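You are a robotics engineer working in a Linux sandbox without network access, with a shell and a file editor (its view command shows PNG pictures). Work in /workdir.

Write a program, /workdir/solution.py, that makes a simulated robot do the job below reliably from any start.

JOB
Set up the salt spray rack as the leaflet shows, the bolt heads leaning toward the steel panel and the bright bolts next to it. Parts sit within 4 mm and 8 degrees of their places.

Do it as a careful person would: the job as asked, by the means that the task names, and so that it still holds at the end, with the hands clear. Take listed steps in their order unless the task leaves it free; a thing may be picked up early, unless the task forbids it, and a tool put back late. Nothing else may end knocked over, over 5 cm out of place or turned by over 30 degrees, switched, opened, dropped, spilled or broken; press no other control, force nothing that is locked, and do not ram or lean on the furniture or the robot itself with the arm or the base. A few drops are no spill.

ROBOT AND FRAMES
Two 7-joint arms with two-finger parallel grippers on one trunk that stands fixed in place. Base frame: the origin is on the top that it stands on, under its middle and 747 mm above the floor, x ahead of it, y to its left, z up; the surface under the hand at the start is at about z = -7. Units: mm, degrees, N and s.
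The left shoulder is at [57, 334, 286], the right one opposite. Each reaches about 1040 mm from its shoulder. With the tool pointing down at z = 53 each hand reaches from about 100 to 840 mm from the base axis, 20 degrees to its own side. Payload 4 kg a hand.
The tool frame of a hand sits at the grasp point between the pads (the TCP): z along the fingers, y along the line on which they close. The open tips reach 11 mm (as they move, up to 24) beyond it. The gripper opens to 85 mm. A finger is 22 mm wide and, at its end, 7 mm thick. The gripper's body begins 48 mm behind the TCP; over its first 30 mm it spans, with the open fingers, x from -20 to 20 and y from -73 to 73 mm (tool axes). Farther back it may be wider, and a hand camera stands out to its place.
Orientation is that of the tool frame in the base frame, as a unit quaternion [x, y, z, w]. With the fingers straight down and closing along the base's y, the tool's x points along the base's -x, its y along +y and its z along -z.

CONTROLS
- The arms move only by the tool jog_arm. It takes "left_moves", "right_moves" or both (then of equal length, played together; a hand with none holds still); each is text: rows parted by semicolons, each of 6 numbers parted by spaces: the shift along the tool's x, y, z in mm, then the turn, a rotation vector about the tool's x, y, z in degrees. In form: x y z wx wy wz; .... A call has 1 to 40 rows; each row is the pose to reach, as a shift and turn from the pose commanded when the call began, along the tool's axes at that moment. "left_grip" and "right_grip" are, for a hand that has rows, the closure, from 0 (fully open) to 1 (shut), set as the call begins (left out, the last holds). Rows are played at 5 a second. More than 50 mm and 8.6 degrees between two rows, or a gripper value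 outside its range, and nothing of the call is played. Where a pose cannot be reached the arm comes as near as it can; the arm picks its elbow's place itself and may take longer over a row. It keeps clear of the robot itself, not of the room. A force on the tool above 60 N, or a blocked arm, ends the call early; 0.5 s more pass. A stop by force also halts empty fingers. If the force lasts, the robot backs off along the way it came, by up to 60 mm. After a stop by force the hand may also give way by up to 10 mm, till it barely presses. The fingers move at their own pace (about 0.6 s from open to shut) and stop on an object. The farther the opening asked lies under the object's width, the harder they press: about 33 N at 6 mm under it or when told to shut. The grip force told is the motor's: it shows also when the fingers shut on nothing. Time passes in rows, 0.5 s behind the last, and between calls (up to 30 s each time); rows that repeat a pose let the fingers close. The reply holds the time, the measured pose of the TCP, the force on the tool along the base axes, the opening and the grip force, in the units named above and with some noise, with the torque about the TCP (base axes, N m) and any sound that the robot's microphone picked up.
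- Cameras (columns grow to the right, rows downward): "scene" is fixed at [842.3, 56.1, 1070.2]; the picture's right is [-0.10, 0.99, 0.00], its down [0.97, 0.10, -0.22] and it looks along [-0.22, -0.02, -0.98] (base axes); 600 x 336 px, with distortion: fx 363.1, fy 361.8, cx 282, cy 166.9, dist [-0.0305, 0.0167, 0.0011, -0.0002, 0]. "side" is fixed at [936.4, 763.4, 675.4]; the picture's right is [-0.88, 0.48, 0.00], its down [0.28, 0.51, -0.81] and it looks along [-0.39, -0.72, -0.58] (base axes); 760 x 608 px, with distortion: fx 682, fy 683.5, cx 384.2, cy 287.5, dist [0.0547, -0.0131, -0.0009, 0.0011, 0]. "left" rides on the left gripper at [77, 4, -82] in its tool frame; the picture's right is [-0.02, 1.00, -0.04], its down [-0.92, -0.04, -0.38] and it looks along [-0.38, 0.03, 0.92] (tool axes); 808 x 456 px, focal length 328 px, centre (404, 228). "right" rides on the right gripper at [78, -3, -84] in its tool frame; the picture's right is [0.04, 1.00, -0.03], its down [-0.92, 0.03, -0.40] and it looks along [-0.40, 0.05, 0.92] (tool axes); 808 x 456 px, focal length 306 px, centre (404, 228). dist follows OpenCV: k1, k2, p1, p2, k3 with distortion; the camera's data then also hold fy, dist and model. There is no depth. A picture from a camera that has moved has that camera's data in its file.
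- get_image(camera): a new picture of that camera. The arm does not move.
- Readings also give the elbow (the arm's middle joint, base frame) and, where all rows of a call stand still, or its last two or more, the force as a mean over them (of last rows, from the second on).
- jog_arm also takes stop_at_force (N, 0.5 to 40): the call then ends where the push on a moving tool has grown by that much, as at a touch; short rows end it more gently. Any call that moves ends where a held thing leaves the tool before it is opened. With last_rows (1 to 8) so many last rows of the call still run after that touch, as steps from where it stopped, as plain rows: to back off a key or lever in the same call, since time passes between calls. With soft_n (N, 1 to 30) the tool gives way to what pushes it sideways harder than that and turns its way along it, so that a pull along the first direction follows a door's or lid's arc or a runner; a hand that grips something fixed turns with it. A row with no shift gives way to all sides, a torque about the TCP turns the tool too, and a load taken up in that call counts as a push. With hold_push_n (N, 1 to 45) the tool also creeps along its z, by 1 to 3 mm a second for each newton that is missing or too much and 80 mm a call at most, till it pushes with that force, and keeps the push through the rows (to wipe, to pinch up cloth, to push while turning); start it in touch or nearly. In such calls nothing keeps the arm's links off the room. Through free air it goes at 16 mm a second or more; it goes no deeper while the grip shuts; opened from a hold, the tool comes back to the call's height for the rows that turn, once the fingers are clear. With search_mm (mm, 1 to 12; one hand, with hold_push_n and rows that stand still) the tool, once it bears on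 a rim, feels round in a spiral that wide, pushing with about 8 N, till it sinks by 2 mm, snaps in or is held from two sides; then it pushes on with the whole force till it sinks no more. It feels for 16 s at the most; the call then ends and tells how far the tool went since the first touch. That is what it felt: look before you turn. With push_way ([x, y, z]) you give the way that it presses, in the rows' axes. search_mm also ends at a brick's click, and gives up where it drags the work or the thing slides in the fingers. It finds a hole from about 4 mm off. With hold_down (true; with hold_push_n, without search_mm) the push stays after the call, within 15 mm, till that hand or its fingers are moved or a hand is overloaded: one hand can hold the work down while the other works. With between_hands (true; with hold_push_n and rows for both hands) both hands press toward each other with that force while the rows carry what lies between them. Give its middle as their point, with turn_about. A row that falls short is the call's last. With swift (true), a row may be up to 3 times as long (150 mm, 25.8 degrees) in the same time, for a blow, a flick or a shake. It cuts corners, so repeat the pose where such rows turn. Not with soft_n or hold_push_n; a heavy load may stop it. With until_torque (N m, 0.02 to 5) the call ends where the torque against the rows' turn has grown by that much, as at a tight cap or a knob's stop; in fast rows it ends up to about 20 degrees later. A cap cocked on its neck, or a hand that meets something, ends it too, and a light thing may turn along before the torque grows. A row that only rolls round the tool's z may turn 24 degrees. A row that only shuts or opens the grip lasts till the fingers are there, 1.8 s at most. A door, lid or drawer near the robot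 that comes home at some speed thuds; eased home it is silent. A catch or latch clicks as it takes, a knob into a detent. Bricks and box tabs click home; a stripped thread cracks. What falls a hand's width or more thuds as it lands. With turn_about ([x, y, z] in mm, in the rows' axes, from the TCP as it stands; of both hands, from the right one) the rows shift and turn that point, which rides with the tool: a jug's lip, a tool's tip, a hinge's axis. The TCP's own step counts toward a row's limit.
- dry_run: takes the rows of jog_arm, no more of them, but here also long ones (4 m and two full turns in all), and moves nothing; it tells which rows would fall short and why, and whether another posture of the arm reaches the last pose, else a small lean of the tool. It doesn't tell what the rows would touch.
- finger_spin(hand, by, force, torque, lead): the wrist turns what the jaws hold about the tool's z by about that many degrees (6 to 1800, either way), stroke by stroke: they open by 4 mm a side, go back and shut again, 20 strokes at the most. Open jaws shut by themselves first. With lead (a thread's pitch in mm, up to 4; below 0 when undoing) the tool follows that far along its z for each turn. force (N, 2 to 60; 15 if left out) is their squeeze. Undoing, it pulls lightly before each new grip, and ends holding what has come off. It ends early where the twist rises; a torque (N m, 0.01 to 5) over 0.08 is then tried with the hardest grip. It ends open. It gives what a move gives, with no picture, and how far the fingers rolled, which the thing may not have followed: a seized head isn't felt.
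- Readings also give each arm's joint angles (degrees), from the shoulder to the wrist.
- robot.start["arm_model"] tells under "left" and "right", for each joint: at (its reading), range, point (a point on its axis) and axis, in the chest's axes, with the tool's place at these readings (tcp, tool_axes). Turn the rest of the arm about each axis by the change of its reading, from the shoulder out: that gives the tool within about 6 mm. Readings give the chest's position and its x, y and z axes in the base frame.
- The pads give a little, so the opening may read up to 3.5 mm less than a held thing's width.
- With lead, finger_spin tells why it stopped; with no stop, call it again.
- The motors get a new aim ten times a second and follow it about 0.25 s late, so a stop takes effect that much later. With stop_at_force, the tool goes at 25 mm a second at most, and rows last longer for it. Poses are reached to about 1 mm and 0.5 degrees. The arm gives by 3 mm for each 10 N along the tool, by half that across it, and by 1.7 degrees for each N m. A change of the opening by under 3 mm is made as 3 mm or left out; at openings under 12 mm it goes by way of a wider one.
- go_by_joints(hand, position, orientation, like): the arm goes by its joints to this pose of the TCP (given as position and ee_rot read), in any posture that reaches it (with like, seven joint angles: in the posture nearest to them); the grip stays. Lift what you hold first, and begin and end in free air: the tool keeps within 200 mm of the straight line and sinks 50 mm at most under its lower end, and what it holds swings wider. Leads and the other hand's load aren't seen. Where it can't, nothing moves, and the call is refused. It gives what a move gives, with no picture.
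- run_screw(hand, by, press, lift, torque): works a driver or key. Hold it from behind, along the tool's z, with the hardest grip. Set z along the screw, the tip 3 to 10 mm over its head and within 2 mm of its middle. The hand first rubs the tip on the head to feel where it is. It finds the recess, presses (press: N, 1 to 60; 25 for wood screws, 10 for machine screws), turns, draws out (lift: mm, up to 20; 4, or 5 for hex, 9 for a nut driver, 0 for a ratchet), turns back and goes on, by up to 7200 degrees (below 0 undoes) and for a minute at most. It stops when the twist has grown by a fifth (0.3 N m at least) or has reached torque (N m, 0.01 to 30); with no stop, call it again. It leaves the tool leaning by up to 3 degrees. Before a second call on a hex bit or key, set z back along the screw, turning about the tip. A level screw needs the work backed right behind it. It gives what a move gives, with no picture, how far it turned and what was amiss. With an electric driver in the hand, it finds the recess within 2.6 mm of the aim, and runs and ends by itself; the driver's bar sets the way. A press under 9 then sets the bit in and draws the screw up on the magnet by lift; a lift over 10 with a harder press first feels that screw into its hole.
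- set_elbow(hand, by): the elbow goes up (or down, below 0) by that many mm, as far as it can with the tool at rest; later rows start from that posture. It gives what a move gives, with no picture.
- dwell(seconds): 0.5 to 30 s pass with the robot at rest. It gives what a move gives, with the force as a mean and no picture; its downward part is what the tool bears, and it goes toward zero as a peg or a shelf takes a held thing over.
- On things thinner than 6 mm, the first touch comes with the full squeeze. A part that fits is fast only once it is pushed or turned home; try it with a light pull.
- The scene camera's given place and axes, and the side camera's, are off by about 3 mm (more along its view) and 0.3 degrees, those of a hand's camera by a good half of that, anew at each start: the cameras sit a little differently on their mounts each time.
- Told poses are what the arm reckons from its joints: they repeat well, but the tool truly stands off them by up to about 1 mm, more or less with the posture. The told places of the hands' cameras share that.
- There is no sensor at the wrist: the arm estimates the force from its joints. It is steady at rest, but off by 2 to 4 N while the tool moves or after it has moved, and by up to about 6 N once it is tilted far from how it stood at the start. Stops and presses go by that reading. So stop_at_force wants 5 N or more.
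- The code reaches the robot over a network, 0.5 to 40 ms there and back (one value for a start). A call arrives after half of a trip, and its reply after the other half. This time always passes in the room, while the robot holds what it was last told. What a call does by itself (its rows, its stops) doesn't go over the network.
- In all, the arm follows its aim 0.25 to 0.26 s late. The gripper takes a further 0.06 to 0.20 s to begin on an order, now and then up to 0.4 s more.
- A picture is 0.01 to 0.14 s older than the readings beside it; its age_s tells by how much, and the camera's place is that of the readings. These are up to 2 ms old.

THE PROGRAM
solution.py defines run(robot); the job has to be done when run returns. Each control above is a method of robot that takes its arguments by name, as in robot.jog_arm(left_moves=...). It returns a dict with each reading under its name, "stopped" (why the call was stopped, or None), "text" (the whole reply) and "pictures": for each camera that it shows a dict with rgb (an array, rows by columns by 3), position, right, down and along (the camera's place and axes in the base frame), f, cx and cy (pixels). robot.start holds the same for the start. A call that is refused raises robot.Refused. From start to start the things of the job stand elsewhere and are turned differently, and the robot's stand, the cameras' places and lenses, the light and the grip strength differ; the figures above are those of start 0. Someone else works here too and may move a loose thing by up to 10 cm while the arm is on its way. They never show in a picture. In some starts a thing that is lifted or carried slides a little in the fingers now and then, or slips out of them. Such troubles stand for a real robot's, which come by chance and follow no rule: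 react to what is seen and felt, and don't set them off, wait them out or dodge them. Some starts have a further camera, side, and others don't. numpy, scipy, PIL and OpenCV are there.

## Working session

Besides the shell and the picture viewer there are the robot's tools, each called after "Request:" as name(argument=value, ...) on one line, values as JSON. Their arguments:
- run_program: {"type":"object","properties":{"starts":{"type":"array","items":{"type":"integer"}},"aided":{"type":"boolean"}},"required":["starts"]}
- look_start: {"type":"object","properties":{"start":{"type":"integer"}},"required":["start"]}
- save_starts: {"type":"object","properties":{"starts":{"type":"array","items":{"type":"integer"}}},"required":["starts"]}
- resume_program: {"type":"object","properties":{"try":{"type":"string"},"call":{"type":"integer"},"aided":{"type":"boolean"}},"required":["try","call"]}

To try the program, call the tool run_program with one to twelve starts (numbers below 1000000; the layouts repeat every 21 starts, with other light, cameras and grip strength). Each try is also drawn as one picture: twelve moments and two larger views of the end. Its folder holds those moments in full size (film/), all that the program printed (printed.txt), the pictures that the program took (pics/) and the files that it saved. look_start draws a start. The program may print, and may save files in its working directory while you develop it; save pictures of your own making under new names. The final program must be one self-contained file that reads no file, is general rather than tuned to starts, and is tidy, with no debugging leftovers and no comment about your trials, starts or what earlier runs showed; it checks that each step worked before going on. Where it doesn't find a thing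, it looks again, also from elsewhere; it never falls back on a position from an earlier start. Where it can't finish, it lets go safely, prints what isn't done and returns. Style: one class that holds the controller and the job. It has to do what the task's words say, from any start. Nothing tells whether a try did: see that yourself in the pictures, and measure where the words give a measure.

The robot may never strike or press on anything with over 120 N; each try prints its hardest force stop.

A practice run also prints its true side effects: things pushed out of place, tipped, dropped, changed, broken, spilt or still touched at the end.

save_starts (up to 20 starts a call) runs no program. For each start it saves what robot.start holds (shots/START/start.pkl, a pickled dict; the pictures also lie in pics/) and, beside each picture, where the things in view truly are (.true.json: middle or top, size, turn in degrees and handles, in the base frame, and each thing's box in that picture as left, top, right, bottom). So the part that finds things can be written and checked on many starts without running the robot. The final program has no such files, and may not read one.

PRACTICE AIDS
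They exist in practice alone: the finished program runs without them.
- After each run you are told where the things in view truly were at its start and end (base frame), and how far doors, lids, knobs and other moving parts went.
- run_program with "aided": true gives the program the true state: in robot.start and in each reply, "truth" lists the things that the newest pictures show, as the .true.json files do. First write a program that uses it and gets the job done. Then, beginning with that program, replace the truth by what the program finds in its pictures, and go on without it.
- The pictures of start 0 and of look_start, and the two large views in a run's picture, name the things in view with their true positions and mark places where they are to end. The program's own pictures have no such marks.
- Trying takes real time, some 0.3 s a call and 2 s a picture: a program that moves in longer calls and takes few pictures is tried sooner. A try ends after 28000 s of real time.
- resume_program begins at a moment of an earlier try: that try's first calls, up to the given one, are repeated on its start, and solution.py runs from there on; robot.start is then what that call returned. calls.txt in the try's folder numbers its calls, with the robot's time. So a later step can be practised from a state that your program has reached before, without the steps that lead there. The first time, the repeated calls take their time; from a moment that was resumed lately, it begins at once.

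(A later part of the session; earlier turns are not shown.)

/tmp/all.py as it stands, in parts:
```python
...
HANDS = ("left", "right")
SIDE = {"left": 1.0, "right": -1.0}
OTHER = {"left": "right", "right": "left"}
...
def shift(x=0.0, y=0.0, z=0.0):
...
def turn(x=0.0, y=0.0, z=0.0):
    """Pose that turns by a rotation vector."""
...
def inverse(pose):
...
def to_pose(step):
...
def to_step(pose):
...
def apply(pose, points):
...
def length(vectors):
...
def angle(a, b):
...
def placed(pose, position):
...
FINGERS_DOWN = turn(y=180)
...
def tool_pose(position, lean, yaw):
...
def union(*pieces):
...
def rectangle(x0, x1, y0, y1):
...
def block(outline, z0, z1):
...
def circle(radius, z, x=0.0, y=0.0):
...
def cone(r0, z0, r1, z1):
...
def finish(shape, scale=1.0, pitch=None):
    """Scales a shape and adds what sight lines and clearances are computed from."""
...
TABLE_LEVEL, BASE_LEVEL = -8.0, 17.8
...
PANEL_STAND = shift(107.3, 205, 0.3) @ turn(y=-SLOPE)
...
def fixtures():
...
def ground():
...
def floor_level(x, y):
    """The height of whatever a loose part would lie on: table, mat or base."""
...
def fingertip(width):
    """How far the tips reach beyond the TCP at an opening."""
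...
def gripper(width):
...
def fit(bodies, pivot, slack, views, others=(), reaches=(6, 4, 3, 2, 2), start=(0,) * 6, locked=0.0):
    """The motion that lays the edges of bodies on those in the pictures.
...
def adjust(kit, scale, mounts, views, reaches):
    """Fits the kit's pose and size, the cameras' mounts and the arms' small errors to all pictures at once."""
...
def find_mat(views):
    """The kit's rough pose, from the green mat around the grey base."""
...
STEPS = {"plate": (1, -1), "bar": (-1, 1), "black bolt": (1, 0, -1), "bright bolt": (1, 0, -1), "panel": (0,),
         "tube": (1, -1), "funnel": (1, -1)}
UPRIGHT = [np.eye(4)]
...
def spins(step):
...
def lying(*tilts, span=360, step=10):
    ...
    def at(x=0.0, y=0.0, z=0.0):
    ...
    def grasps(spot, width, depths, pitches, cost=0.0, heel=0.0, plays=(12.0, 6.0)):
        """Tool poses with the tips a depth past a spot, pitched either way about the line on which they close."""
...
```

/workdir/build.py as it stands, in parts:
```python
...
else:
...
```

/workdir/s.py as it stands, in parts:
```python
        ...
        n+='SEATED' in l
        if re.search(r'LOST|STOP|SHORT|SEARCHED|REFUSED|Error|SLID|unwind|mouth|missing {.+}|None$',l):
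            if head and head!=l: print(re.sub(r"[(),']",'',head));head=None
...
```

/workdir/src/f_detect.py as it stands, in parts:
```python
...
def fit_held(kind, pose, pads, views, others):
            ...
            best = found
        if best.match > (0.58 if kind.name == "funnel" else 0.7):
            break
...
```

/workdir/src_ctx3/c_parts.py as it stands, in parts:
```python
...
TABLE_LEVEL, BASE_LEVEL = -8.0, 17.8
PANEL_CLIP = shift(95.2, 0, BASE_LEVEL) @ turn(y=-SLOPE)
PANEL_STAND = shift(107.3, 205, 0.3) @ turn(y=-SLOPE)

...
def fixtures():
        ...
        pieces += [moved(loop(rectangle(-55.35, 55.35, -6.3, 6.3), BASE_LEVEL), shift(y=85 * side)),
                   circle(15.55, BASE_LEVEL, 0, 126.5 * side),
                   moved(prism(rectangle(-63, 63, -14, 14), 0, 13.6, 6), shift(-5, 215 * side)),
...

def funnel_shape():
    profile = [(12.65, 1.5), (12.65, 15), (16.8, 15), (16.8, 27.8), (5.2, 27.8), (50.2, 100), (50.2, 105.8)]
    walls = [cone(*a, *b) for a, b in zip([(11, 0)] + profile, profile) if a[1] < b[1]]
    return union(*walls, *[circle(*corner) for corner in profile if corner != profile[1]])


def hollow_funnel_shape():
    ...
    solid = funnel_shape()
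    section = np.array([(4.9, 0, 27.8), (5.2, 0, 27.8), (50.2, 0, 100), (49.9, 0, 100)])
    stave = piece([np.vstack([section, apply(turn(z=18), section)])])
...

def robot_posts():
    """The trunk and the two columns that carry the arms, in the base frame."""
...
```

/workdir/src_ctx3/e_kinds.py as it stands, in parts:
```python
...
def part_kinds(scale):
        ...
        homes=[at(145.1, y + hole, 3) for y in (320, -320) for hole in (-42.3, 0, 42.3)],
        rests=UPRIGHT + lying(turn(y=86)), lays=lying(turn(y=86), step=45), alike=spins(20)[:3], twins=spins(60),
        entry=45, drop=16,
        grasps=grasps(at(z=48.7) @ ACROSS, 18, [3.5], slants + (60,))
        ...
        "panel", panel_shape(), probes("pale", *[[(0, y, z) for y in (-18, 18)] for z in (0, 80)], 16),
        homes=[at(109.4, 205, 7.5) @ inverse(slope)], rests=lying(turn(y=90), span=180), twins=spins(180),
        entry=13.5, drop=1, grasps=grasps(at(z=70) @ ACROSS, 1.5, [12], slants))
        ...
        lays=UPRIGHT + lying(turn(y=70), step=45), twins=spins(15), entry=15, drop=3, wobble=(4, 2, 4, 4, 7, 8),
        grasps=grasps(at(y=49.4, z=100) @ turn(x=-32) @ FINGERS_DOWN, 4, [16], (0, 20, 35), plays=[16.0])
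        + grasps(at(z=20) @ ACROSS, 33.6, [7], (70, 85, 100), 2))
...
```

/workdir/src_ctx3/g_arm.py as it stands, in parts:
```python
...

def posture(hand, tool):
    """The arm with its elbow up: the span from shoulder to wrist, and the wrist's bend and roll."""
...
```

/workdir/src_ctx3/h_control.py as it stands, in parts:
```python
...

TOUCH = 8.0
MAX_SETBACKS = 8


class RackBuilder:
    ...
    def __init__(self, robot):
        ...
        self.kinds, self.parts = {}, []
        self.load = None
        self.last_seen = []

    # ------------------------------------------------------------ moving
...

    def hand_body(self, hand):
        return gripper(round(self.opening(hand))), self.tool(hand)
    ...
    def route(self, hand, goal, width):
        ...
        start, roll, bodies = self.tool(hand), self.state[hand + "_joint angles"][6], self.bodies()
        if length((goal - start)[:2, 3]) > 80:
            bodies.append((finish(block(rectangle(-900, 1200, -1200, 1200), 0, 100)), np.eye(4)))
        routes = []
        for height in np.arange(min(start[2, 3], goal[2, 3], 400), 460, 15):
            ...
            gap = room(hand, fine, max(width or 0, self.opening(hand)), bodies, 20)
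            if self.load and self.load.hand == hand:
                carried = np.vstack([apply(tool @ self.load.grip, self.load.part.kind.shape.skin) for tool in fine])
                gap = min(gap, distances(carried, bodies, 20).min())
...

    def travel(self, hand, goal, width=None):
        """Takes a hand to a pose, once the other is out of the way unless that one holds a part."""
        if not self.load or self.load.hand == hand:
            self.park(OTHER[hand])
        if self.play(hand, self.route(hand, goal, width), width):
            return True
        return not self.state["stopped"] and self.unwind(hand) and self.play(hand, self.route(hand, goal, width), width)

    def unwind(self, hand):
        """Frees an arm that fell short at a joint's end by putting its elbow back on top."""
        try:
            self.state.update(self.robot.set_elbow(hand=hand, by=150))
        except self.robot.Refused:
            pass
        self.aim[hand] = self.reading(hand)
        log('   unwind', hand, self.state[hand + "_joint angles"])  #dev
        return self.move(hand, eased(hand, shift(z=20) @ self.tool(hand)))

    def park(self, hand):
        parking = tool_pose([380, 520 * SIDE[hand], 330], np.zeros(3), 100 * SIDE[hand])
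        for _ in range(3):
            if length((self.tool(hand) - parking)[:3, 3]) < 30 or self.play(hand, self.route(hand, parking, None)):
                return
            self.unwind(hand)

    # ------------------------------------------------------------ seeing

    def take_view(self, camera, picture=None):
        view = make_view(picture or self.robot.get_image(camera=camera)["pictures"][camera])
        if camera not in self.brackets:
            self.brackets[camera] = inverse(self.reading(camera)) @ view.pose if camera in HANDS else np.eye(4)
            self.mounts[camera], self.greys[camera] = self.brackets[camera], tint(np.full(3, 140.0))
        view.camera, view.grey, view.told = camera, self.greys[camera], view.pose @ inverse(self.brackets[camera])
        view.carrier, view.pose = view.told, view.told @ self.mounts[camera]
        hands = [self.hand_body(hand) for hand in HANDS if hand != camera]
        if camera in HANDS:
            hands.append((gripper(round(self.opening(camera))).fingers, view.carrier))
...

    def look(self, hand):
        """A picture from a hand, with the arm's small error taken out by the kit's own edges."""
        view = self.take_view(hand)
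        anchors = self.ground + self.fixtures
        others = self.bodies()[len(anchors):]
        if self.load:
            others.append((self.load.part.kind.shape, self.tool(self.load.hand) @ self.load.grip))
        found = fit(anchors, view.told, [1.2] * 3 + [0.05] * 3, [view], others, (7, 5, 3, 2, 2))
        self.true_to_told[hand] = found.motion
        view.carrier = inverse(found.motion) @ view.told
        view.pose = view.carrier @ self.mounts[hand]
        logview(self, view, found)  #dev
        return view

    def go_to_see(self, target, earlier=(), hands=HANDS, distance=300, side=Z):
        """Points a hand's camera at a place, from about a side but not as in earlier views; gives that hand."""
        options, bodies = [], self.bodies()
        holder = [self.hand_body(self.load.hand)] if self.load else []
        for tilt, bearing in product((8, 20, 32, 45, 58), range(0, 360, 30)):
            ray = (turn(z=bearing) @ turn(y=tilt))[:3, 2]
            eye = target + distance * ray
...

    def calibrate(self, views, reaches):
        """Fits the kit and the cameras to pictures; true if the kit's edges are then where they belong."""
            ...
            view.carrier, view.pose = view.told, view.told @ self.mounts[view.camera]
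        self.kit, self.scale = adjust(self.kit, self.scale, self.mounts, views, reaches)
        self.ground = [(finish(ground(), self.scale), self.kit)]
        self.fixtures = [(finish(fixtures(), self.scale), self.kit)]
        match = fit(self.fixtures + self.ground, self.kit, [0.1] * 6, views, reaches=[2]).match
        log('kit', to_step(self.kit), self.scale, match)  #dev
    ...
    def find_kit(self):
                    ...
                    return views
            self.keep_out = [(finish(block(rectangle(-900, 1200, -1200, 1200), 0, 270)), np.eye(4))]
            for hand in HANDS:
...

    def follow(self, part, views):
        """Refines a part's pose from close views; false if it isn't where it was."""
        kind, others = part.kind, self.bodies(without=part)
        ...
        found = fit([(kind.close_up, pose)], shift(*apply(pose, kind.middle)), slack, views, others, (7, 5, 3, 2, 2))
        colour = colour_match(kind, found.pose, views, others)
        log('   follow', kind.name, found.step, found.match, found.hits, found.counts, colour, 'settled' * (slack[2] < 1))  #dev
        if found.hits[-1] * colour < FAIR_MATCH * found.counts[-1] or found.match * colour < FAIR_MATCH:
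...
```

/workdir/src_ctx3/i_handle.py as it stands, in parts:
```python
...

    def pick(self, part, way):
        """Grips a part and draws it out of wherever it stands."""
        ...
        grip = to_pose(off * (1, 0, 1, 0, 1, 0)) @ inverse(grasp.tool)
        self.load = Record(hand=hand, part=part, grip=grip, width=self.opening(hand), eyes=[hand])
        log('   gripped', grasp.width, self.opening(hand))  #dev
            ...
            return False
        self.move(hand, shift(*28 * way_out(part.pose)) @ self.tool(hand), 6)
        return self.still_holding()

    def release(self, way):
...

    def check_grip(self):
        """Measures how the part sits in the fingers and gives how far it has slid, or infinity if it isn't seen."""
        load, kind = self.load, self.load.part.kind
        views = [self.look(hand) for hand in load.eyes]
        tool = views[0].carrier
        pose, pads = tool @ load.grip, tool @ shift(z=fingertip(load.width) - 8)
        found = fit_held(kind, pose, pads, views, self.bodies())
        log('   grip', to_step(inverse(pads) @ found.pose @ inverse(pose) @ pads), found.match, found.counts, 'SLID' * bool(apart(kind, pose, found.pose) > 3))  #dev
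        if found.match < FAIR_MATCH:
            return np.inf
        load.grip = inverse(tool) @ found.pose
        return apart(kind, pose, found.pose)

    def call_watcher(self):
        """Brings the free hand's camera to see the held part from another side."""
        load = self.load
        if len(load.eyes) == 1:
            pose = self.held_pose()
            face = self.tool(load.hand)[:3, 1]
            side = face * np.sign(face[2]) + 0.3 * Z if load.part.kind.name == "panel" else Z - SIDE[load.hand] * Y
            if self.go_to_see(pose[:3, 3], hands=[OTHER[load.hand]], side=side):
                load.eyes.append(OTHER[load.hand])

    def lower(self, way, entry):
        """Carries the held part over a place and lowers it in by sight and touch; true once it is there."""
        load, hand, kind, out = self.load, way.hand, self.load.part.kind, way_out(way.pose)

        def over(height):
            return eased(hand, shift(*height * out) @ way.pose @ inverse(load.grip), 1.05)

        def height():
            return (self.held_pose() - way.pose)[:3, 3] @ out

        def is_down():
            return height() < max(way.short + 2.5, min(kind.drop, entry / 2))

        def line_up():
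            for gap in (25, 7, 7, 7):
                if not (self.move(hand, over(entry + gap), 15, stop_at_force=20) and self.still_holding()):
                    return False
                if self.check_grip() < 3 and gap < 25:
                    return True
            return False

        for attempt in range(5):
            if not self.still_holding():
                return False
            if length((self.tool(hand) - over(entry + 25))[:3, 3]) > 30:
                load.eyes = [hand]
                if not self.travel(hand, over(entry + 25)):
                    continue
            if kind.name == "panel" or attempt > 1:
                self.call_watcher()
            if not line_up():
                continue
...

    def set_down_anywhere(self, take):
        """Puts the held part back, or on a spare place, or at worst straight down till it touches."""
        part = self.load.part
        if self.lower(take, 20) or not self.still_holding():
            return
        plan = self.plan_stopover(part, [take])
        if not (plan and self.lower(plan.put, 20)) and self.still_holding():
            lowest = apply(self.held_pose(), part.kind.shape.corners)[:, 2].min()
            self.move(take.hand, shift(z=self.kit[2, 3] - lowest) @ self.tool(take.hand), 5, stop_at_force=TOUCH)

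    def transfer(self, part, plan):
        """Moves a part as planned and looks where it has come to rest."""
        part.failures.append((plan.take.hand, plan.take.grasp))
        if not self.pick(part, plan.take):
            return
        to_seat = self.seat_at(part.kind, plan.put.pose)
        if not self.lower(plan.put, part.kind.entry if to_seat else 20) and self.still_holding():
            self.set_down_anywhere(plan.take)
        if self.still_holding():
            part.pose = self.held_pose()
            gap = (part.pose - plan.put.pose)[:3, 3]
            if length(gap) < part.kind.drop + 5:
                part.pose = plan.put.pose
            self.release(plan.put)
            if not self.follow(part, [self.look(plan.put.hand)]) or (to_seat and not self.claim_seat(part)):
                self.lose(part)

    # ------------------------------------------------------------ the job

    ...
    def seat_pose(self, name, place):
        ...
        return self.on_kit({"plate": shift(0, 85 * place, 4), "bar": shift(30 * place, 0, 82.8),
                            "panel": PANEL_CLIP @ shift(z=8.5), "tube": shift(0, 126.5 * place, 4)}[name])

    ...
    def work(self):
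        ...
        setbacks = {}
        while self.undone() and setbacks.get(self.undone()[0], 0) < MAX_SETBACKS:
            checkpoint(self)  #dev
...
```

View /workdir/v/a.png

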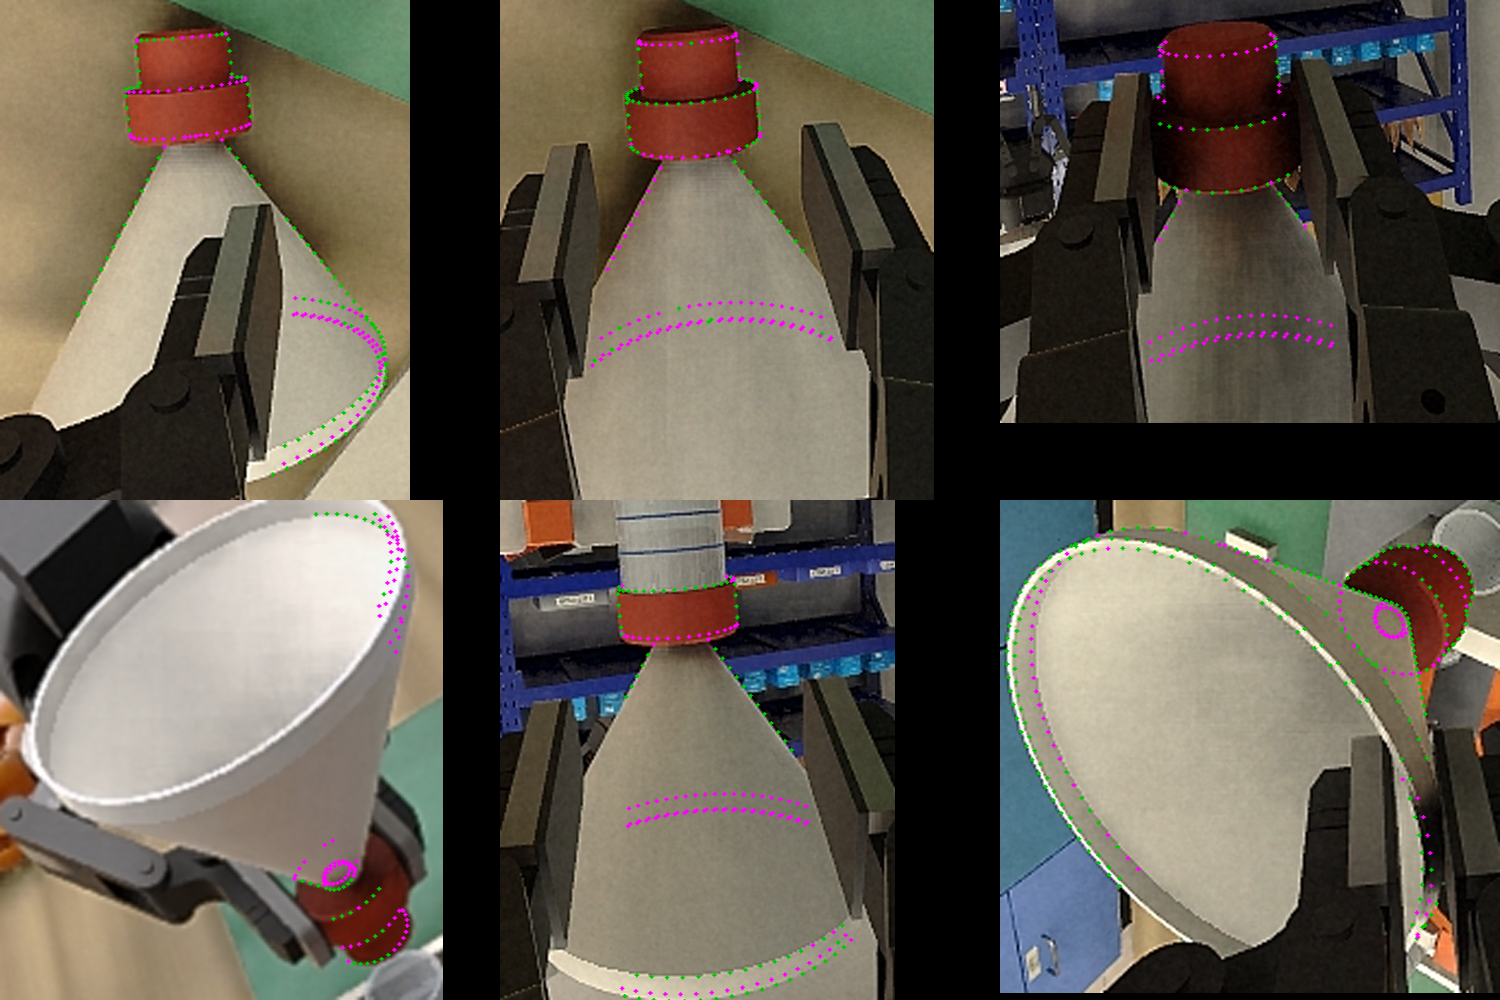

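```bash
cd /workdir && python3 - <<'E'
from ed import *
sub('c_parts','PANEL_CLIP = shift(95.2,','PANEL_CLIP = shift(94.9,','PANEL_STAND = shift(107.3, 205, 0.3)','PANEL_STAND = shift(112.1, 205, 1.5)',
 'circle(15.55, BASE_LEVEL, 0, 126.5 * side)','circle(15.55, BASE_LEVEL - 0.5, 0, 127 * side)',
 '[(4.9, 0, 27.8), (5.2, 0, 27.8), (50.2, 0, 100), (49.9, 0, 100)]','[(3.8, 0, 27.8), (5.2, 0, 27.8), (50.2, 0, 100), (48.8, 0, 100)]')
sub('e_kinds','''lays=lying(turn(y=86), step=45), alike=spins(20)[:3], twins=spins(60),
        entry=45, drop=16,''','''lays=lying(turn(y=86), step=45), twins=spins(60), entry=45, drop=16,
        alike=[flip @ spin for flip in (np.eye(4), at(z=52.6) @ turn(y=180)) for spin in spins(20)[:3]],''',
 'homes=[at(109.4, 205, 7.5) @ inverse(slope)]','homes=[at(*apply(PANEL_STAND, 6.4 * Z)) @ inverse(slope)]',
 '''grasps(at(y=49.4, z=100) @ turn(x=-32) @ FINGERS_DOWN, 4, [16], (0, 20, 35), plays=[16.0])''',
 '''grasps(at(y=46.4, z=101.7) @ turn(x=-30.7) @ FINGERS_DOWN, 8, [17], (0, 20, 35), plays=[14.0])''')
sub('f_detect','''        if best.match > (0.58 if kind.name == "funnel" else 0.7):''','''        if best.match > 0.68:''')
sub('h_control','''        self.load = None
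        self.last_seen = []
''','''        self.load, self.errand = None, []
        self.last_seen = []
        self.knocks = 0
''','''TOUCH = 8.0
MAX_SETBACKS = 8
''','''TOUCH = 8.0
SLIDE = 1.8
MAX_SETBACKS, MAX_KNOCKS = 8, 3
''','''        if length((goal - start)[:2, 3]) > 80:
            bodies.append((finish(block(rectangle(-900, 1200, -1200, 1200), 0, 100)), np.eye(4)))
''','''        known = self.parts and not any(map(self.missing, STEPS)) and self.over_mat(start) and self.over_mat(goal)
        if length((goal - start)[:2, 3]) > 80 and (self.knocks or not known):
            bodies.append(blanket(100 + 80 * self.knocks))
''','''[(finish(block(rectangle(-900, 1200, -1200, 1200), 0, 270)), np.eye(4))]''','[blanket(270)]',
'''        self.kit, self.scale = adjust(self.kit, self.scale, self.mounts, views, reaches)
        self.ground = [(finish(ground(), self.scale), self.kit)]
        self.fixtures = [(finish(fixtures(), self.scale), self.kit)]
''','''        self.place_kit(*adjust(self.kit, self.scale, self.mounts, views, reaches))
''','''    def calibrate(self''','''    def over_mat(self, pose):
        return floor_level(*(inverse(self.kit) @ pose)[:2, 3] / self.scale) >= 0

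    def place_kit(self, kit, scale):
        self.kit, self.scale = kit, scale
        self.ground, self.fixtures = [(finish(ground(), scale), kit)], [(finish(fixtures(), scale), kit)]

    def follow_kit(self, view, others, to_beat):
        """Checks whether the mat has slid, and if so moves all that stands on it along."""
        def best_around(pose):
            starts = [to_step(inverse(self.kit) @ pose @ shift(x, y)) for x, y in product((0, -7, 7), repeat=2)]
            return max((fit(self.ground + self.fixtures, self.kit, (15, 15, 0.5, 0.05, 0.05, 2), [view], others,
                            (9, 7, 5, 3, 2, 2), start) for start in starts), key=lambda each: each.match)

        found = best_around(self.kit)
        if found.match < 0.45:
            found = best_around(find_mat([view] + [self.take_view(camera) for camera in self.fixed_cameras]))
        motion = self.kit @ to_pose(found.step * (1, 1, 0, 0, 0, 1)) @ inverse(self.kit)
        log('   kit?', found.step, found.match, to_beat)  #dev
        if found.match < max(to_beat, 0.6) or length((motion @ view.told - view.told)[:3, 3]) < SLIDE:
            return False
        for rider in self.parts + self.errand:
            if self.over_mat(rider.pose):
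                rider.pose = motion @ rider.pose
        self.place_kit(motion @ self.kit, self.scale)
        log('  KIT MOVED', found.step)  #dev
        return True

    def calibrate(self''',
'''        hands = [self.hand_body(hand) for hand in HANDS if hand != camera]
''','''        hands = [self.hand_body(hand) for hand in HANDS if hand != camera and not self.holds(hand)]
''','''            if self.load and self.load.hand == hand:
                carried''','''            if self.holds(hand):
                carried''','''    def hand_body(self''','''    def holds(self, hand):
        return self.load is not None and self.load.hand == hand

    def hand_body(self''',
'''    def follow(self, part, views):
''','''    def follow(self, part, views, by_colour=True):
''','''        colour = colour_match(kind, found.pose, views, others)
''','''        colour = colour_match(kind, found.pose, views, others) if by_colour else 1
''')
sub('c_parts','''def robot_posts():''','''def blanket(height):
    """A body over the whole table that stands for things whose places aren't known."""
    return finish(block(rectangle(-900, 1200, -1200, 1200), 0, height)), np.eye(4)


def robot_posts():''')
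put('h_control','travel','''
    def travel(self, hand, goal, width=None):
        """Takes a hand to a pose, once the other is out of the way unless that one holds a part."""
        if not self.holds(OTHER[hand]):
            self.park(OTHER[hand])
        return self.reach(hand, goal, width)

    def reach(self, hand, goal, width=None):
        """Follows a route; an arm that falls short tries again from a better posture."""
        for attempt in range(3):
            if attempt == 2:
                self.unwind(hand)
            elif attempt or not self.load:
                self.raise_elbow(hand)
            if self.play(hand, self.route(hand, goal, width), width):
                return True
            if self.state["stopped"]:
                self.knocks += not self.holds(hand) or self.still_holding()
                return False
        return False

    def repose(self, control, hand, **arguments):
        try:
            self.state.update(control(hand=hand, **arguments))
        except self.robot.Refused:
            return
        log('   REPOSE', hand, arguments.get('by'), to_step(inverse(self.aim[hand]) @ self.reading(hand)), self.state[hand + "_joint angles"], posture(hand, self.reading(hand)).elbow[2] - self.state[hand + "_elbow"][2])  #dev
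        self.aim[hand], self.aim_checks[hand] = self.reading(hand), 1

    def raise_elbow(self, hand):
        """The plans count on the elbow being on top, but it sinks as the wrist rolls."""
        sag = posture(hand, self.reading(hand)).elbow[2] - self.state[hand + "_elbow"][2]
        if sag > 15:
            self.repose(self.robot.set_elbow, hand, by=float(sag))
''')
put('h_control','unwind','''
    def unwind(self, hand):
        """Frees an arm that is caught at its joints' ends by going, high up, back to the posture of the start."""
        if self.move(hand, eased(hand, placed(self.tool(hand), [*self.tool(hand)[:2, 3], 380])), stop_at_force=20) \\
                or self.tool(hand)[2, 3] > 320:
            goal = parking(hand)
            self.repose(self.robot.go_by_joints, hand, position=goal[:3, 3].tolist(),
                        orientation=Rotation.from_matrix(goal[:3, :3]).as_quat().tolist(),
                        like=list(self.robot.start[hand + "_joint angles"]))
''')
put('h_control','park','''
    def park(self, hand):
        if length((self.tool(hand) - parking(hand))[:3, 3]) > 30:
            self.reach(hand, parking(hand))
''')
sub('g_arm','''def posture(''','''def parking(hand):
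    return tool_pose([380, 520 * SIDE[hand], 330], np.zeros(3), 100 * SIDE[hand])


def posture(''')
put('h_control','look','''
    def look(self, hand):
        """A picture from a hand, with the arm's small error taken out by the kit's own edges."""
        def arm_error():
            return fit(self.ground + self.fixtures, view.told, [1.2] * 3 + [0.05] * 3, [view], others, (7, 5, 3, 2, 2))

        view = self.take_view(hand)
        others = self.bodies()[len(self.ground + self.fixtures):] + [self.hand_body(OTHER[hand])]
        if self.load:
            others.append((self.load.part.kind.shape, self.tool(self.load.hand) @ self.load.grip))
        found = arm_error()
        doubtful = found.counts.sum() > 150 and (found.match < 0.68 or length(found.step[:3]) > SLIDE)
        if self.parts and doubtful and self.follow_kit(view, others, found.match - 0.02):
            found = arm_error()
        self.true_to_told[hand] = found.motion
        view.carrier = inverse(found.motion) @ view.told
        view.pose = view.carrier @ self.mounts[hand]
        logview(self, view, found)  #dev
        return view
''')
sub('i_handle','shift(0, 126.5 * place, 4)','shift(0, 127 * place, 4)',
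'''        self.move(hand, shift(*28 * way_out(part.pose)) @ self.tool(hand), 6)
        return self.still_holding()
''','''        free = self.unwedged(part) @ inverse(part.pose) @ self.tool(hand)
        out = way_out(free @ grip)
        self.play(hand, [shift(*rise * out) @ free for rise in (0, 0.5, 2, 5, 9, 14, 20, 28, 28)])
        return self.still_holding()
''','''    def pick(self''','''    def unwedged(self, part):
        """The part's pose, but in line with the slot if it leans in one: there it would jam when pulled."""
        home = self.kit @ part.kind.homes[0] if part.kind.name == "panel" else part.pose
        local = inverse(home) @ part.pose
        if length(local[:3, 3]) > 6 or angle(local[:3, 2], Z) > 8:
            return part.pose
        return home @ shift(0, *local[1:3, 3]) @ turn(z=180 * (local[0, 0] < 0))

    def pick(self''')
put('i_handle','check_grip','''
    def check_grip(self):
        """Measures how the part sits in the fingers and gives how far it has slid, or infinity if it isn't seen."""
        load, kind = self.load, self.load.part.kind
        views = [self.look(hand) for hand in load.eyes]
        tool, pads = views[0].carrier, shift(z=fingertip(load.width) - 8)
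        others = self.bodies() + [(gripper(round(load.width)).fingers, tool)]
        found = fit_held(kind, tool @ load.grip, tool @ pads, views, others)
        log('   grip', found.step, found.match, found.counts, 'SLID' * bool(found.slid > SLIDE))  #dev
        if found.match < FAIR_MATCH:
            return np.inf
        # A small difference is more likely the picture's error than the fingers'.
        load.grip = pads @ to_pose(found.step * (1 if found.slid > SLIDE else 0.3 * len(views))) @ inverse(pads) @ load.grip
        return found.slid
''')
put('i_handle','call_watcher','''
    def call_watcher(self):
        """Brings the free hand's camera to see the held part from another side; true if it has just come."""
        load = self.load
        if len(load.eyes) > 1:
            return False
        face = self.tool(load.hand)[:3, 1]
        side = face * np.sign(face[2]) + 0.3 * Z if load.part.kind.name == "panel" else Z - SIDE[load.hand] * Y
        if self.go_to_see(self.held_pose()[:3, 3], hands=[OTHER[load.hand]], side=side):
            load.eyes.append(OTHER[load.hand])
        return len(load.eyes) > 1

    def as_held(self, way):
        """A way with the grasp as the part now sits in the fingers."""
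        return Record(**{**vars(way), "grasp": Record(**{**vars(way.grasp), "tool": inverse(self.load.grip)})})

    def adapt(self, way):
        """Fits a way to a part that has slid in the fingers; false if the hand would no longer have room."""
        kind, grasp = self.load.part.kind, self.as_held(way).grasp
        for twins in (UPRIGHT, kind.twins):
            better = self.best_way(way.hand, grasp, [way.pose @ twin for twin in twins], self.bodies(), kind.drop)
            if better:
                vars(way).update(vars(better))
                return True
        log('   NO WAY after slide')  #dev
        return False

    def over(self, way, height):
        return eased(way.hand, shift(*height * way_out(way.pose)) @ way.pose @ inverse(self.load.grip), 1.05)

    def line_up(self, way, entry, watched):
        """Brings the held part just over a place and makes sure how it sits in the fingers."""
        gap = 25
        for _ in range(6):
            step = to_step(inverse(self.tool(way.hand)) @ self.over(way, entry + gap))
            if length(step[:3]) > 35 or length(step[3:]) > 12:
                gap, self.load.eyes = 25, [way.hand]
                there = self.travel(way.hand, self.over(way, entry + gap))
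            else:
                there = self.move(way.hand, self.over(way, entry + gap), 15, stop_at_force=TOUCH + 4)
            if not (self.still_holding() and there):
                return False
            slid = 0 if watched else self.check_grip()
            if (watched or slid > SLIDE) and (self.call_watcher() or watched):
                slid += self.check_grip()
            if slid > SLIDE and not self.adapt(way):
                return False
            if slid <= SLIDE and gap < 25:
                return True
            gap = 25 if slid > 8 else 7
        return False
''')
put('i_handle','lower','''
    def lower(self, way, entry):
        """Carries the held part over a place and lowers it in by sight and touch; true once it is there."""
        hand, kind = way.hand, self.load.part.kind

        def height():
            return (self.held_pose() - way.pose)[:3, 3] @ way_out(way.pose)

        def is_down():
            return height() < max(way.short + 2.5, min(kind.drop, entry / 2))

        for attempt in range(4):
            if not (self.still_holding() and self.line_up(way, entry, attempt or kind.name == "panel")):
                return False
            self.move(hand, self.over(way, entry + 5))
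            self.move(hand, self.over(way, way.short), max((entry + 5 - way.short) / 18, 2), stop_at_force=TOUCH)
            log('   down', height(), 'entry', entry, 'short', way.short)  #dev
            if self.still_holding() and attempt and not is_down() and height() < entry + 3:
                push = (-way_out(way.pose) @ self.tool(hand)[:3, :3]).tolist()
                self.play(hand, [self.tool(hand)] * 2, hold_push_n=10, search_mm=2 + attempt, push_way=push)
                log('   SEARCHED', height())  #dev
            if self.still_holding() and is_down():
                self.check_grip()
                off = (self.held_pose() - way.pose)[:3, 3] - height() * way_out(way.pose)
                log('   placed', height(), length(off))  #dev
                if is_down() and length(off) < 6:
                    return True
            if self.still_holding():
                self.move(hand, shift(*max(entry + 10 - height(), 10) * way_out(way.pose)) @ self.tool(hand), 6)
        return False
''')
put('i_handle','set_down_anywhere','''
    def set_down_anywhere(self, take):
        """Puts the held part on a spare place, or at worst straight down where it came from; gives the way taken."""
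        part = self.load.part
        plan = self.plan_stopover(part, [self.as_held(take)])
        if plan:
            self.errand.append(plan.put)
            if self.lower(plan.put, 20):
                return plan.put
        if self.still_holding():
            self.travel(take.hand, shift(z=60) @ take.pose @ take.grasp.tool)
        if self.still_holding():
            lowest = apply(self.held_pose(), part.kind.shape.corners)[:, 2].min()
            self.move(take.hand, shift(z=self.kit[2, 3] - lowest) @ self.tool(take.hand), 5, stop_at_force=TOUCH)
        return take
''')
put('i_handle','transfer','''
    def transfer(self, part, plan):
        """Moves a part as planned and looks where it has come to rest."""
        part.failures.append((plan.take.hand, plan.take.grasp))
        self.errand, way = [plan.take, plan.put], plan.put
        if not self.pick(part, plan.take):
            return
        entry = part.kind.entry if self.seat_at(part.kind, way.pose) else 20
        if not any(self.load and self.lower(way, entry) for _ in range(1)) and self.still_holding():
            way = self.set_down_anywhere(plan.take)
        if self.still_holding():
            there = length((self.held_pose() - way.pose)[:3, 3]) < part.kind.drop + 6
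            part.pose = way.pose if there else self.held_pose()
            self.release(way)
            seen = self.follow(part, [self.look(way.hand)], by_colour=False)
            if not seen or (self.seat_at(part.kind, way.pose) and not self.claim_seat(part)):
                self.lose(part)
'''.replace("not any(self.load and self.lower(way, entry) for _ in range(1))","not self.lower(way, entry)"))
sub('i_handle','''setbacks.get(self.undone()[0], 0) < MAX_SETBACKS:''','''setbacks.get(self.undone()[0], 0) < MAX_SETBACKS and self.knocks < MAX_KNOCKS:''')
E
python3 build.py; cat t6.py; ls /tmp/sv*.pkl; python3 t16.py
```

```text
1736 lines
from lib import *
import lib
for st in map(int,sys.argv[1:]):
  for flip in (0,1):
    b=RackBuilder(Replay(f'007_start{st}'));b.kit,b.scale,V,P=pickle.load(open(f'/tmp/sv{st}.pkl','rb'));b.kinds=part_kinds(b.scale);lib.log=lambda*a:0
    b.parts=[Record(kind=b.kinds[p.kind.name],pose=p.pose,seat=None,failures=[]) for p in P];b.ground=[(finish(ground(),b.scale),b.kit)];b.fixtures=[(finish(fixtures(),b.scale),b.kit)];o=[];t=time.time()
    L=[p for p in b.parts if p.kind.name=='tube' and p.pose[2,2]<.7]
    if flip:
        if not L: continue
        L[0].pose=L[0].pose@shift(*L[0].kind.top)@turn(y=180)
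    while b.undone() and len(o)<22:
        s=b.undone()[0];part,p=b.choose([q for q in b.parts if q.kind.name==s[0] and not q.seat],b.seat_pose(*s))
        if not p: o.append('NONE'+str(s));break
        part.pose=p.put.pose
        o.append(f"{part.kind.name[:2]}{'' if b.claim_seat(part) else '*STOP'}:{p.take.hand[0]}{p.cost:.1f}/"+'/'.join(str(round(angle((w.pose @ w.grasp.tool)[:3, 2], -Z))) for w in (p.take,p.put)))
    print(st,*o,round(time.time()-t),flush=True)
/tmp/sv0.pkl
/tmp/sv10.pkl
/tmp/sv13.pkl
/tmp/sv15.pkl
/tmp/sv18.pkl
/tmp/sv2.pkl
/tmp/sv20.pkl
```

View /workdir/v/a.png

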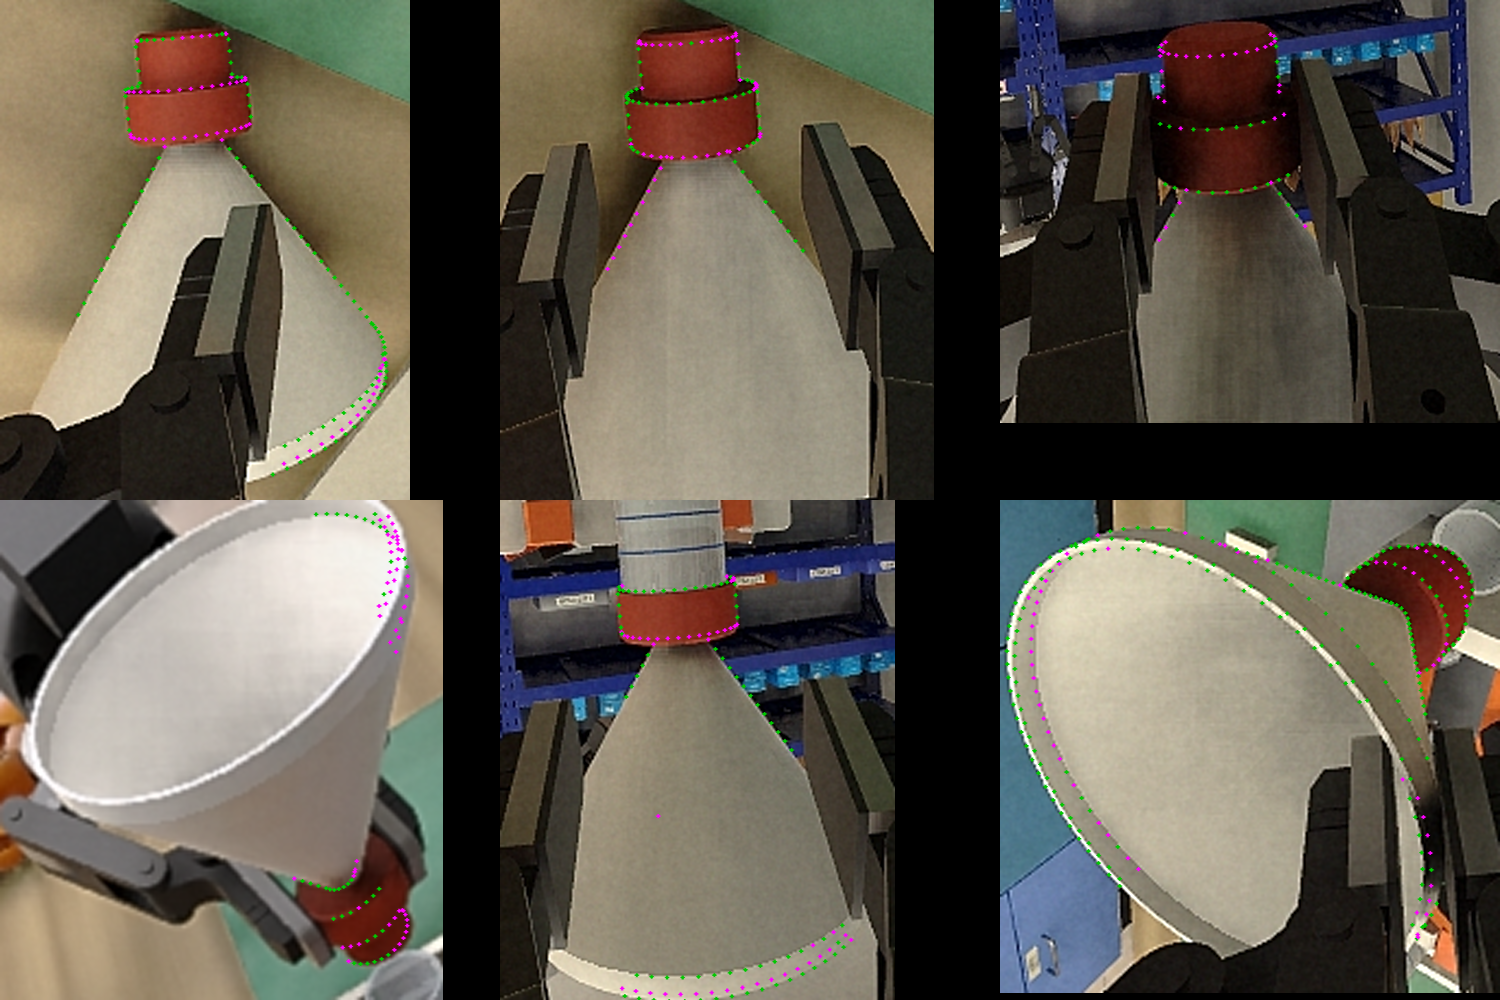

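```bash
cd /workdir && python3 - <<'E'
from ed import *
put('c_parts','funnel_shape','''
def funnel_shape():
    profile = [(11.8, 0), (12.65, 1.5), (12.65, 15), (16.8, 15), (16.8, 27.8), (5.2, 27.8), (50.2, 100), (50.2, 105.8)]
    walls = [cone(*a, *b) for a, b in zip(profile, profile[1:]) if a[1] < b[1]]
    return union(*walls, *[circle(*corner) for corner in profile[:1] + profile[3:]])
''')
sub('i_handle','''        if found.match < FAIR_MATCH:
            return np.inf
''','''        if found.match < FAIR_MATCH:
            load.unseen += 1
            return np.inf if load.unseen < 3 else 0
''','eyes=[hand])','eyes=[hand], unseen=0)',
'''gives how far it has slid, or infinity if it isn't seen."""''','''gives how far it has slid.

        If it isn't seen, that is infinity at first; after that the last known grip and touch have to do.
        """''')
s=open('s.py').read().replace("SLID|unwind|","SLID|KIT|NO WAY|").replace("[:230]","[:150]");open('s.py','w').write(s)
E
python3 build.py; python3 t6.py 13 18
```

```text
1740 lines
13 pl:r0.0/0/0 pl:r0.0/0/0 ba:l0.4/9/10 ba:r0.7/8/20 bl:l1.5/1/20 bl:r1.0/15/5 bl:r1.2/15/5 br:r0.7/1/20 br:l1.0/15/35 br:r1.0/15/5 pa:l0.9/26/25 tu:r0.0/0/0 tu*STOP:l5.9/30/30 tu:r1.8/45/45 fu:l7.6/13/70 fu:r0.0/31/31 55
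13 pl:r0.0/0/0 pl:r0.0/0/0 ba:l0.4/9/10 ba:r0.7/8/20 bl:l1.5/1/20 bl:r1.0/15/5 bl:r1.2/15/5 br:r0.7/1/20 br:l1.0/15/35 br:r1.0/15/5 pa:l0.9/26/25 tu:r0.0/0/0 tu:r3.8/30/60 fu:l7.6/13/70 fu:r0.0/31/31 33
18 pl:l0.1/15/15 pl:l0.0/0/0 ba:l0.3/9/10 ba:l1.5/3/30 bl:l0.7/0/20 bl:r0.7/3/20 bl*STOP:l6.6/1/0 bl:r3.4/51/20 br:r1.0/16/5 br:r0.9/2/20 br:l0.7/0/20 pa:l1.2/23/25 tu:l0.0/0/0 tu:r0.0/0/0 fu:l0.0/31/31 fu:r0.0/31/31 42
```

Request:
run_program(starts=[34,39])

```text
start 34: the program ran to its end; ended at 817 s after 488 calls; force stops 0; side effects: none; picture: runs/011_start34/film.png
truly, at the start (base frame, mm): notched side plate middle [605.0, -217.0, 44.0], turned 135.0 degrees; sloping specimen bar middle [656.0, -15.0, 12.0], turned -58.0 degrees; bright specimen bolt middle [783.0, -236.0, 24.0], turned -19.0 degrees; bright specimen bolt middle [329.0, 223.0, 24.0], turned 158.0 degrees; bright specimen bolt middle [373.0, 277.0, 24.0], turned -87.0 degrees; fog measuring tube middle [700.0, -204.0, 47.0], turned 145.0 degrees; fog funnel middle [654.0, -387.0, 42.0], turned 112.0 degrees; notched side plate middle [316.0, 74.0, 44.0], turned 135.0 degrees; sloping specimen bar middle [489.0, 113.0, 16.0], turned 134.0 degrees; black specimen bolt middle [778.0, -187.0, 27.0], turned -7.0 degrees; black specimen bolt middle [790.0, -135.0, 24.0], turned 75.0 degrees; black specimen bolt middle [397.0, 283.0, 24.0], turned 134.0 degrees; fog measuring tube middle [256.0, 370.0, 6.0], turned 46.0 degrees; fog funnel middle [132.0, 90.0, 20.0], turned -5.0 degrees; steel reference panel middle [391.0, 135.0, 41.0], turned 135.0 degrees; salt spray rack leaflet middle [292.0, -244.0, 124.0], turned 128.0 degrees
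truly, at the end (base frame, mm): notched side plate middle [519.0, -127.0, 45.0], turned 135.0 degrees; sloping specimen bar middle [482.0, -49.0, 79.0], turned 135.0 degrees; bright specimen bolt middle [480.0, -51.0, 68.0], turned 12.0 degrees; bright specimen bolt middle [447.0, -19.0, 68.0], turned -166.0 degrees; bright specimen bolt middle [420.0, 213.0, 7.0], turned -49.0 degrees; fog measuring tube middle [698.0, -204.0, 47.0], turned 146.0 degrees; fog funnel middle [654.0, -387.0, 42.0], turned 112.0 degrees; notched side plate middle [404.0, -12.0, 45.0], turned 135.0 degrees; sloping specimen bar middle [442.0, -90.0, 79.0], turned 135.0 degrees; black specimen bolt middle [440.0, -92.0, 68.0], turned 13.0 degrees; black specimen bolt middle [473.0, -124.0, 68.0], turned 77.0 degrees; black specimen bolt middle [408.0, -60.0, 68.0], turned -170.0 degrees; fog measuring tube middle [256.0, 370.0, 6.0], turned 46.0 degrees; fog funnel middle [132.0, 90.0, 20.0], turned -5.0 degrees; steel reference panel middle [382.0, 135.0, 48.0], turned 145.0 degrees; salt spray rack leaflet middle [292.0, -244.0, 124.0], turned 128.0 degrees
Not in the rack: bright bolt, panel, tube, tube, funnel, funnel

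start 39: the program ran to its end; ended at 633 s after 373 calls; force stops 0; side effects: none; picture: runs/011_start39/film.png
truly, at the start (base frame, mm): notched side plate middle [416.0, -121.0, 52.0], turned 92.0 degrees; sloping specimen bar middle [645.0, -12.0, 11.0], turned -101.0 degrees; bright specimen bolt middle [550.0, -263.0, 32.0], turned 1.0 degrees; bright specimen bolt middle [592.0, 515.0, 32.0], turned 93.0 degrees; bright specimen bolt middle [603.0, -190.0, 32.0], turned -28.0 degrees; fog measuring tube middle [451.0, -176.0, 55.0], turned 60.0 degrees; fog funnel middle [362.0, -275.0, 58.0], turned -69.0 degrees; notched side plate middle [399.0, 305.0, 52.0], turned 92.0 degrees; sloping specimen bar middle [571.0, 213.0, 23.0], turned 92.0 degrees; black specimen bolt middle [570.0, 350.0, 32.0], turned -114.0 degrees; black specimen bolt middle [653.0, 410.0, 5.0], turned 86.0 degrees; black specimen bolt middle [568.0, -219.0, 35.0], turned -108.0 degrees; fog measuring tube middle [516.0, 498.0, 55.0], turned 93.0 degrees; fog funnel middle [332.0, 415.0, 58.0], turned -111.0 degrees; steel reference panel middle [499.0, 299.0, 49.0], turned 92.0 degrees; salt spray rack leaflet middle [167.0, 17.0, 130.0], turned 89.0 degrees
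truly, at the end (base frame, mm): notched side plate middle [417.0, 7.0, 53.0], turned 92.0 degrees; sloping specimen bar middle [443.0, 92.0, 88.0], turned 92.0 degrees; bright specimen bolt middle [440.0, 92.0, 77.0], turned 93.0 degrees; bright specimen bolt middle [441.0, 44.0, 77.0], turned 91.0 degrees; bright specimen bolt middle [438.0, 140.0, 77.0], turned 36.0 degrees; fog measuring tube middle [418.0, -34.0, 59.0], turned -146.0 degrees; fog funnel middle [418.0, -34.0, 145.0], turned -69.0 degrees; notched side plate middle [410.0, 176.0, 53.0], turned 92.0 degrees; sloping specimen bar middle [384.0, 90.0, 88.0], turned 92.0 degrees; black specimen bolt middle [378.0, 138.0, 77.0], turned -32.0 degrees; black specimen bolt middle [380.0, 90.0, 77.0], turned -30.0 degrees; fog measuring tube middle [408.0, 217.0, 59.0], turned 89.0 degrees; fog funnel middle [408.0, 217.0, 145.0], turned 176.0 degrees; steel reference panel middle [491.0, 94.0, 67.0], turned 92.0 degrees; orange cloth middle [228.0, 655.0, 15.0], its own corners [[137.0, 571.0, 18.0], [180.0, 664.0, 1.0], [319.0, 691.0, -1.0], [200.0, 613.0, 39.0]], 23% lying open
```

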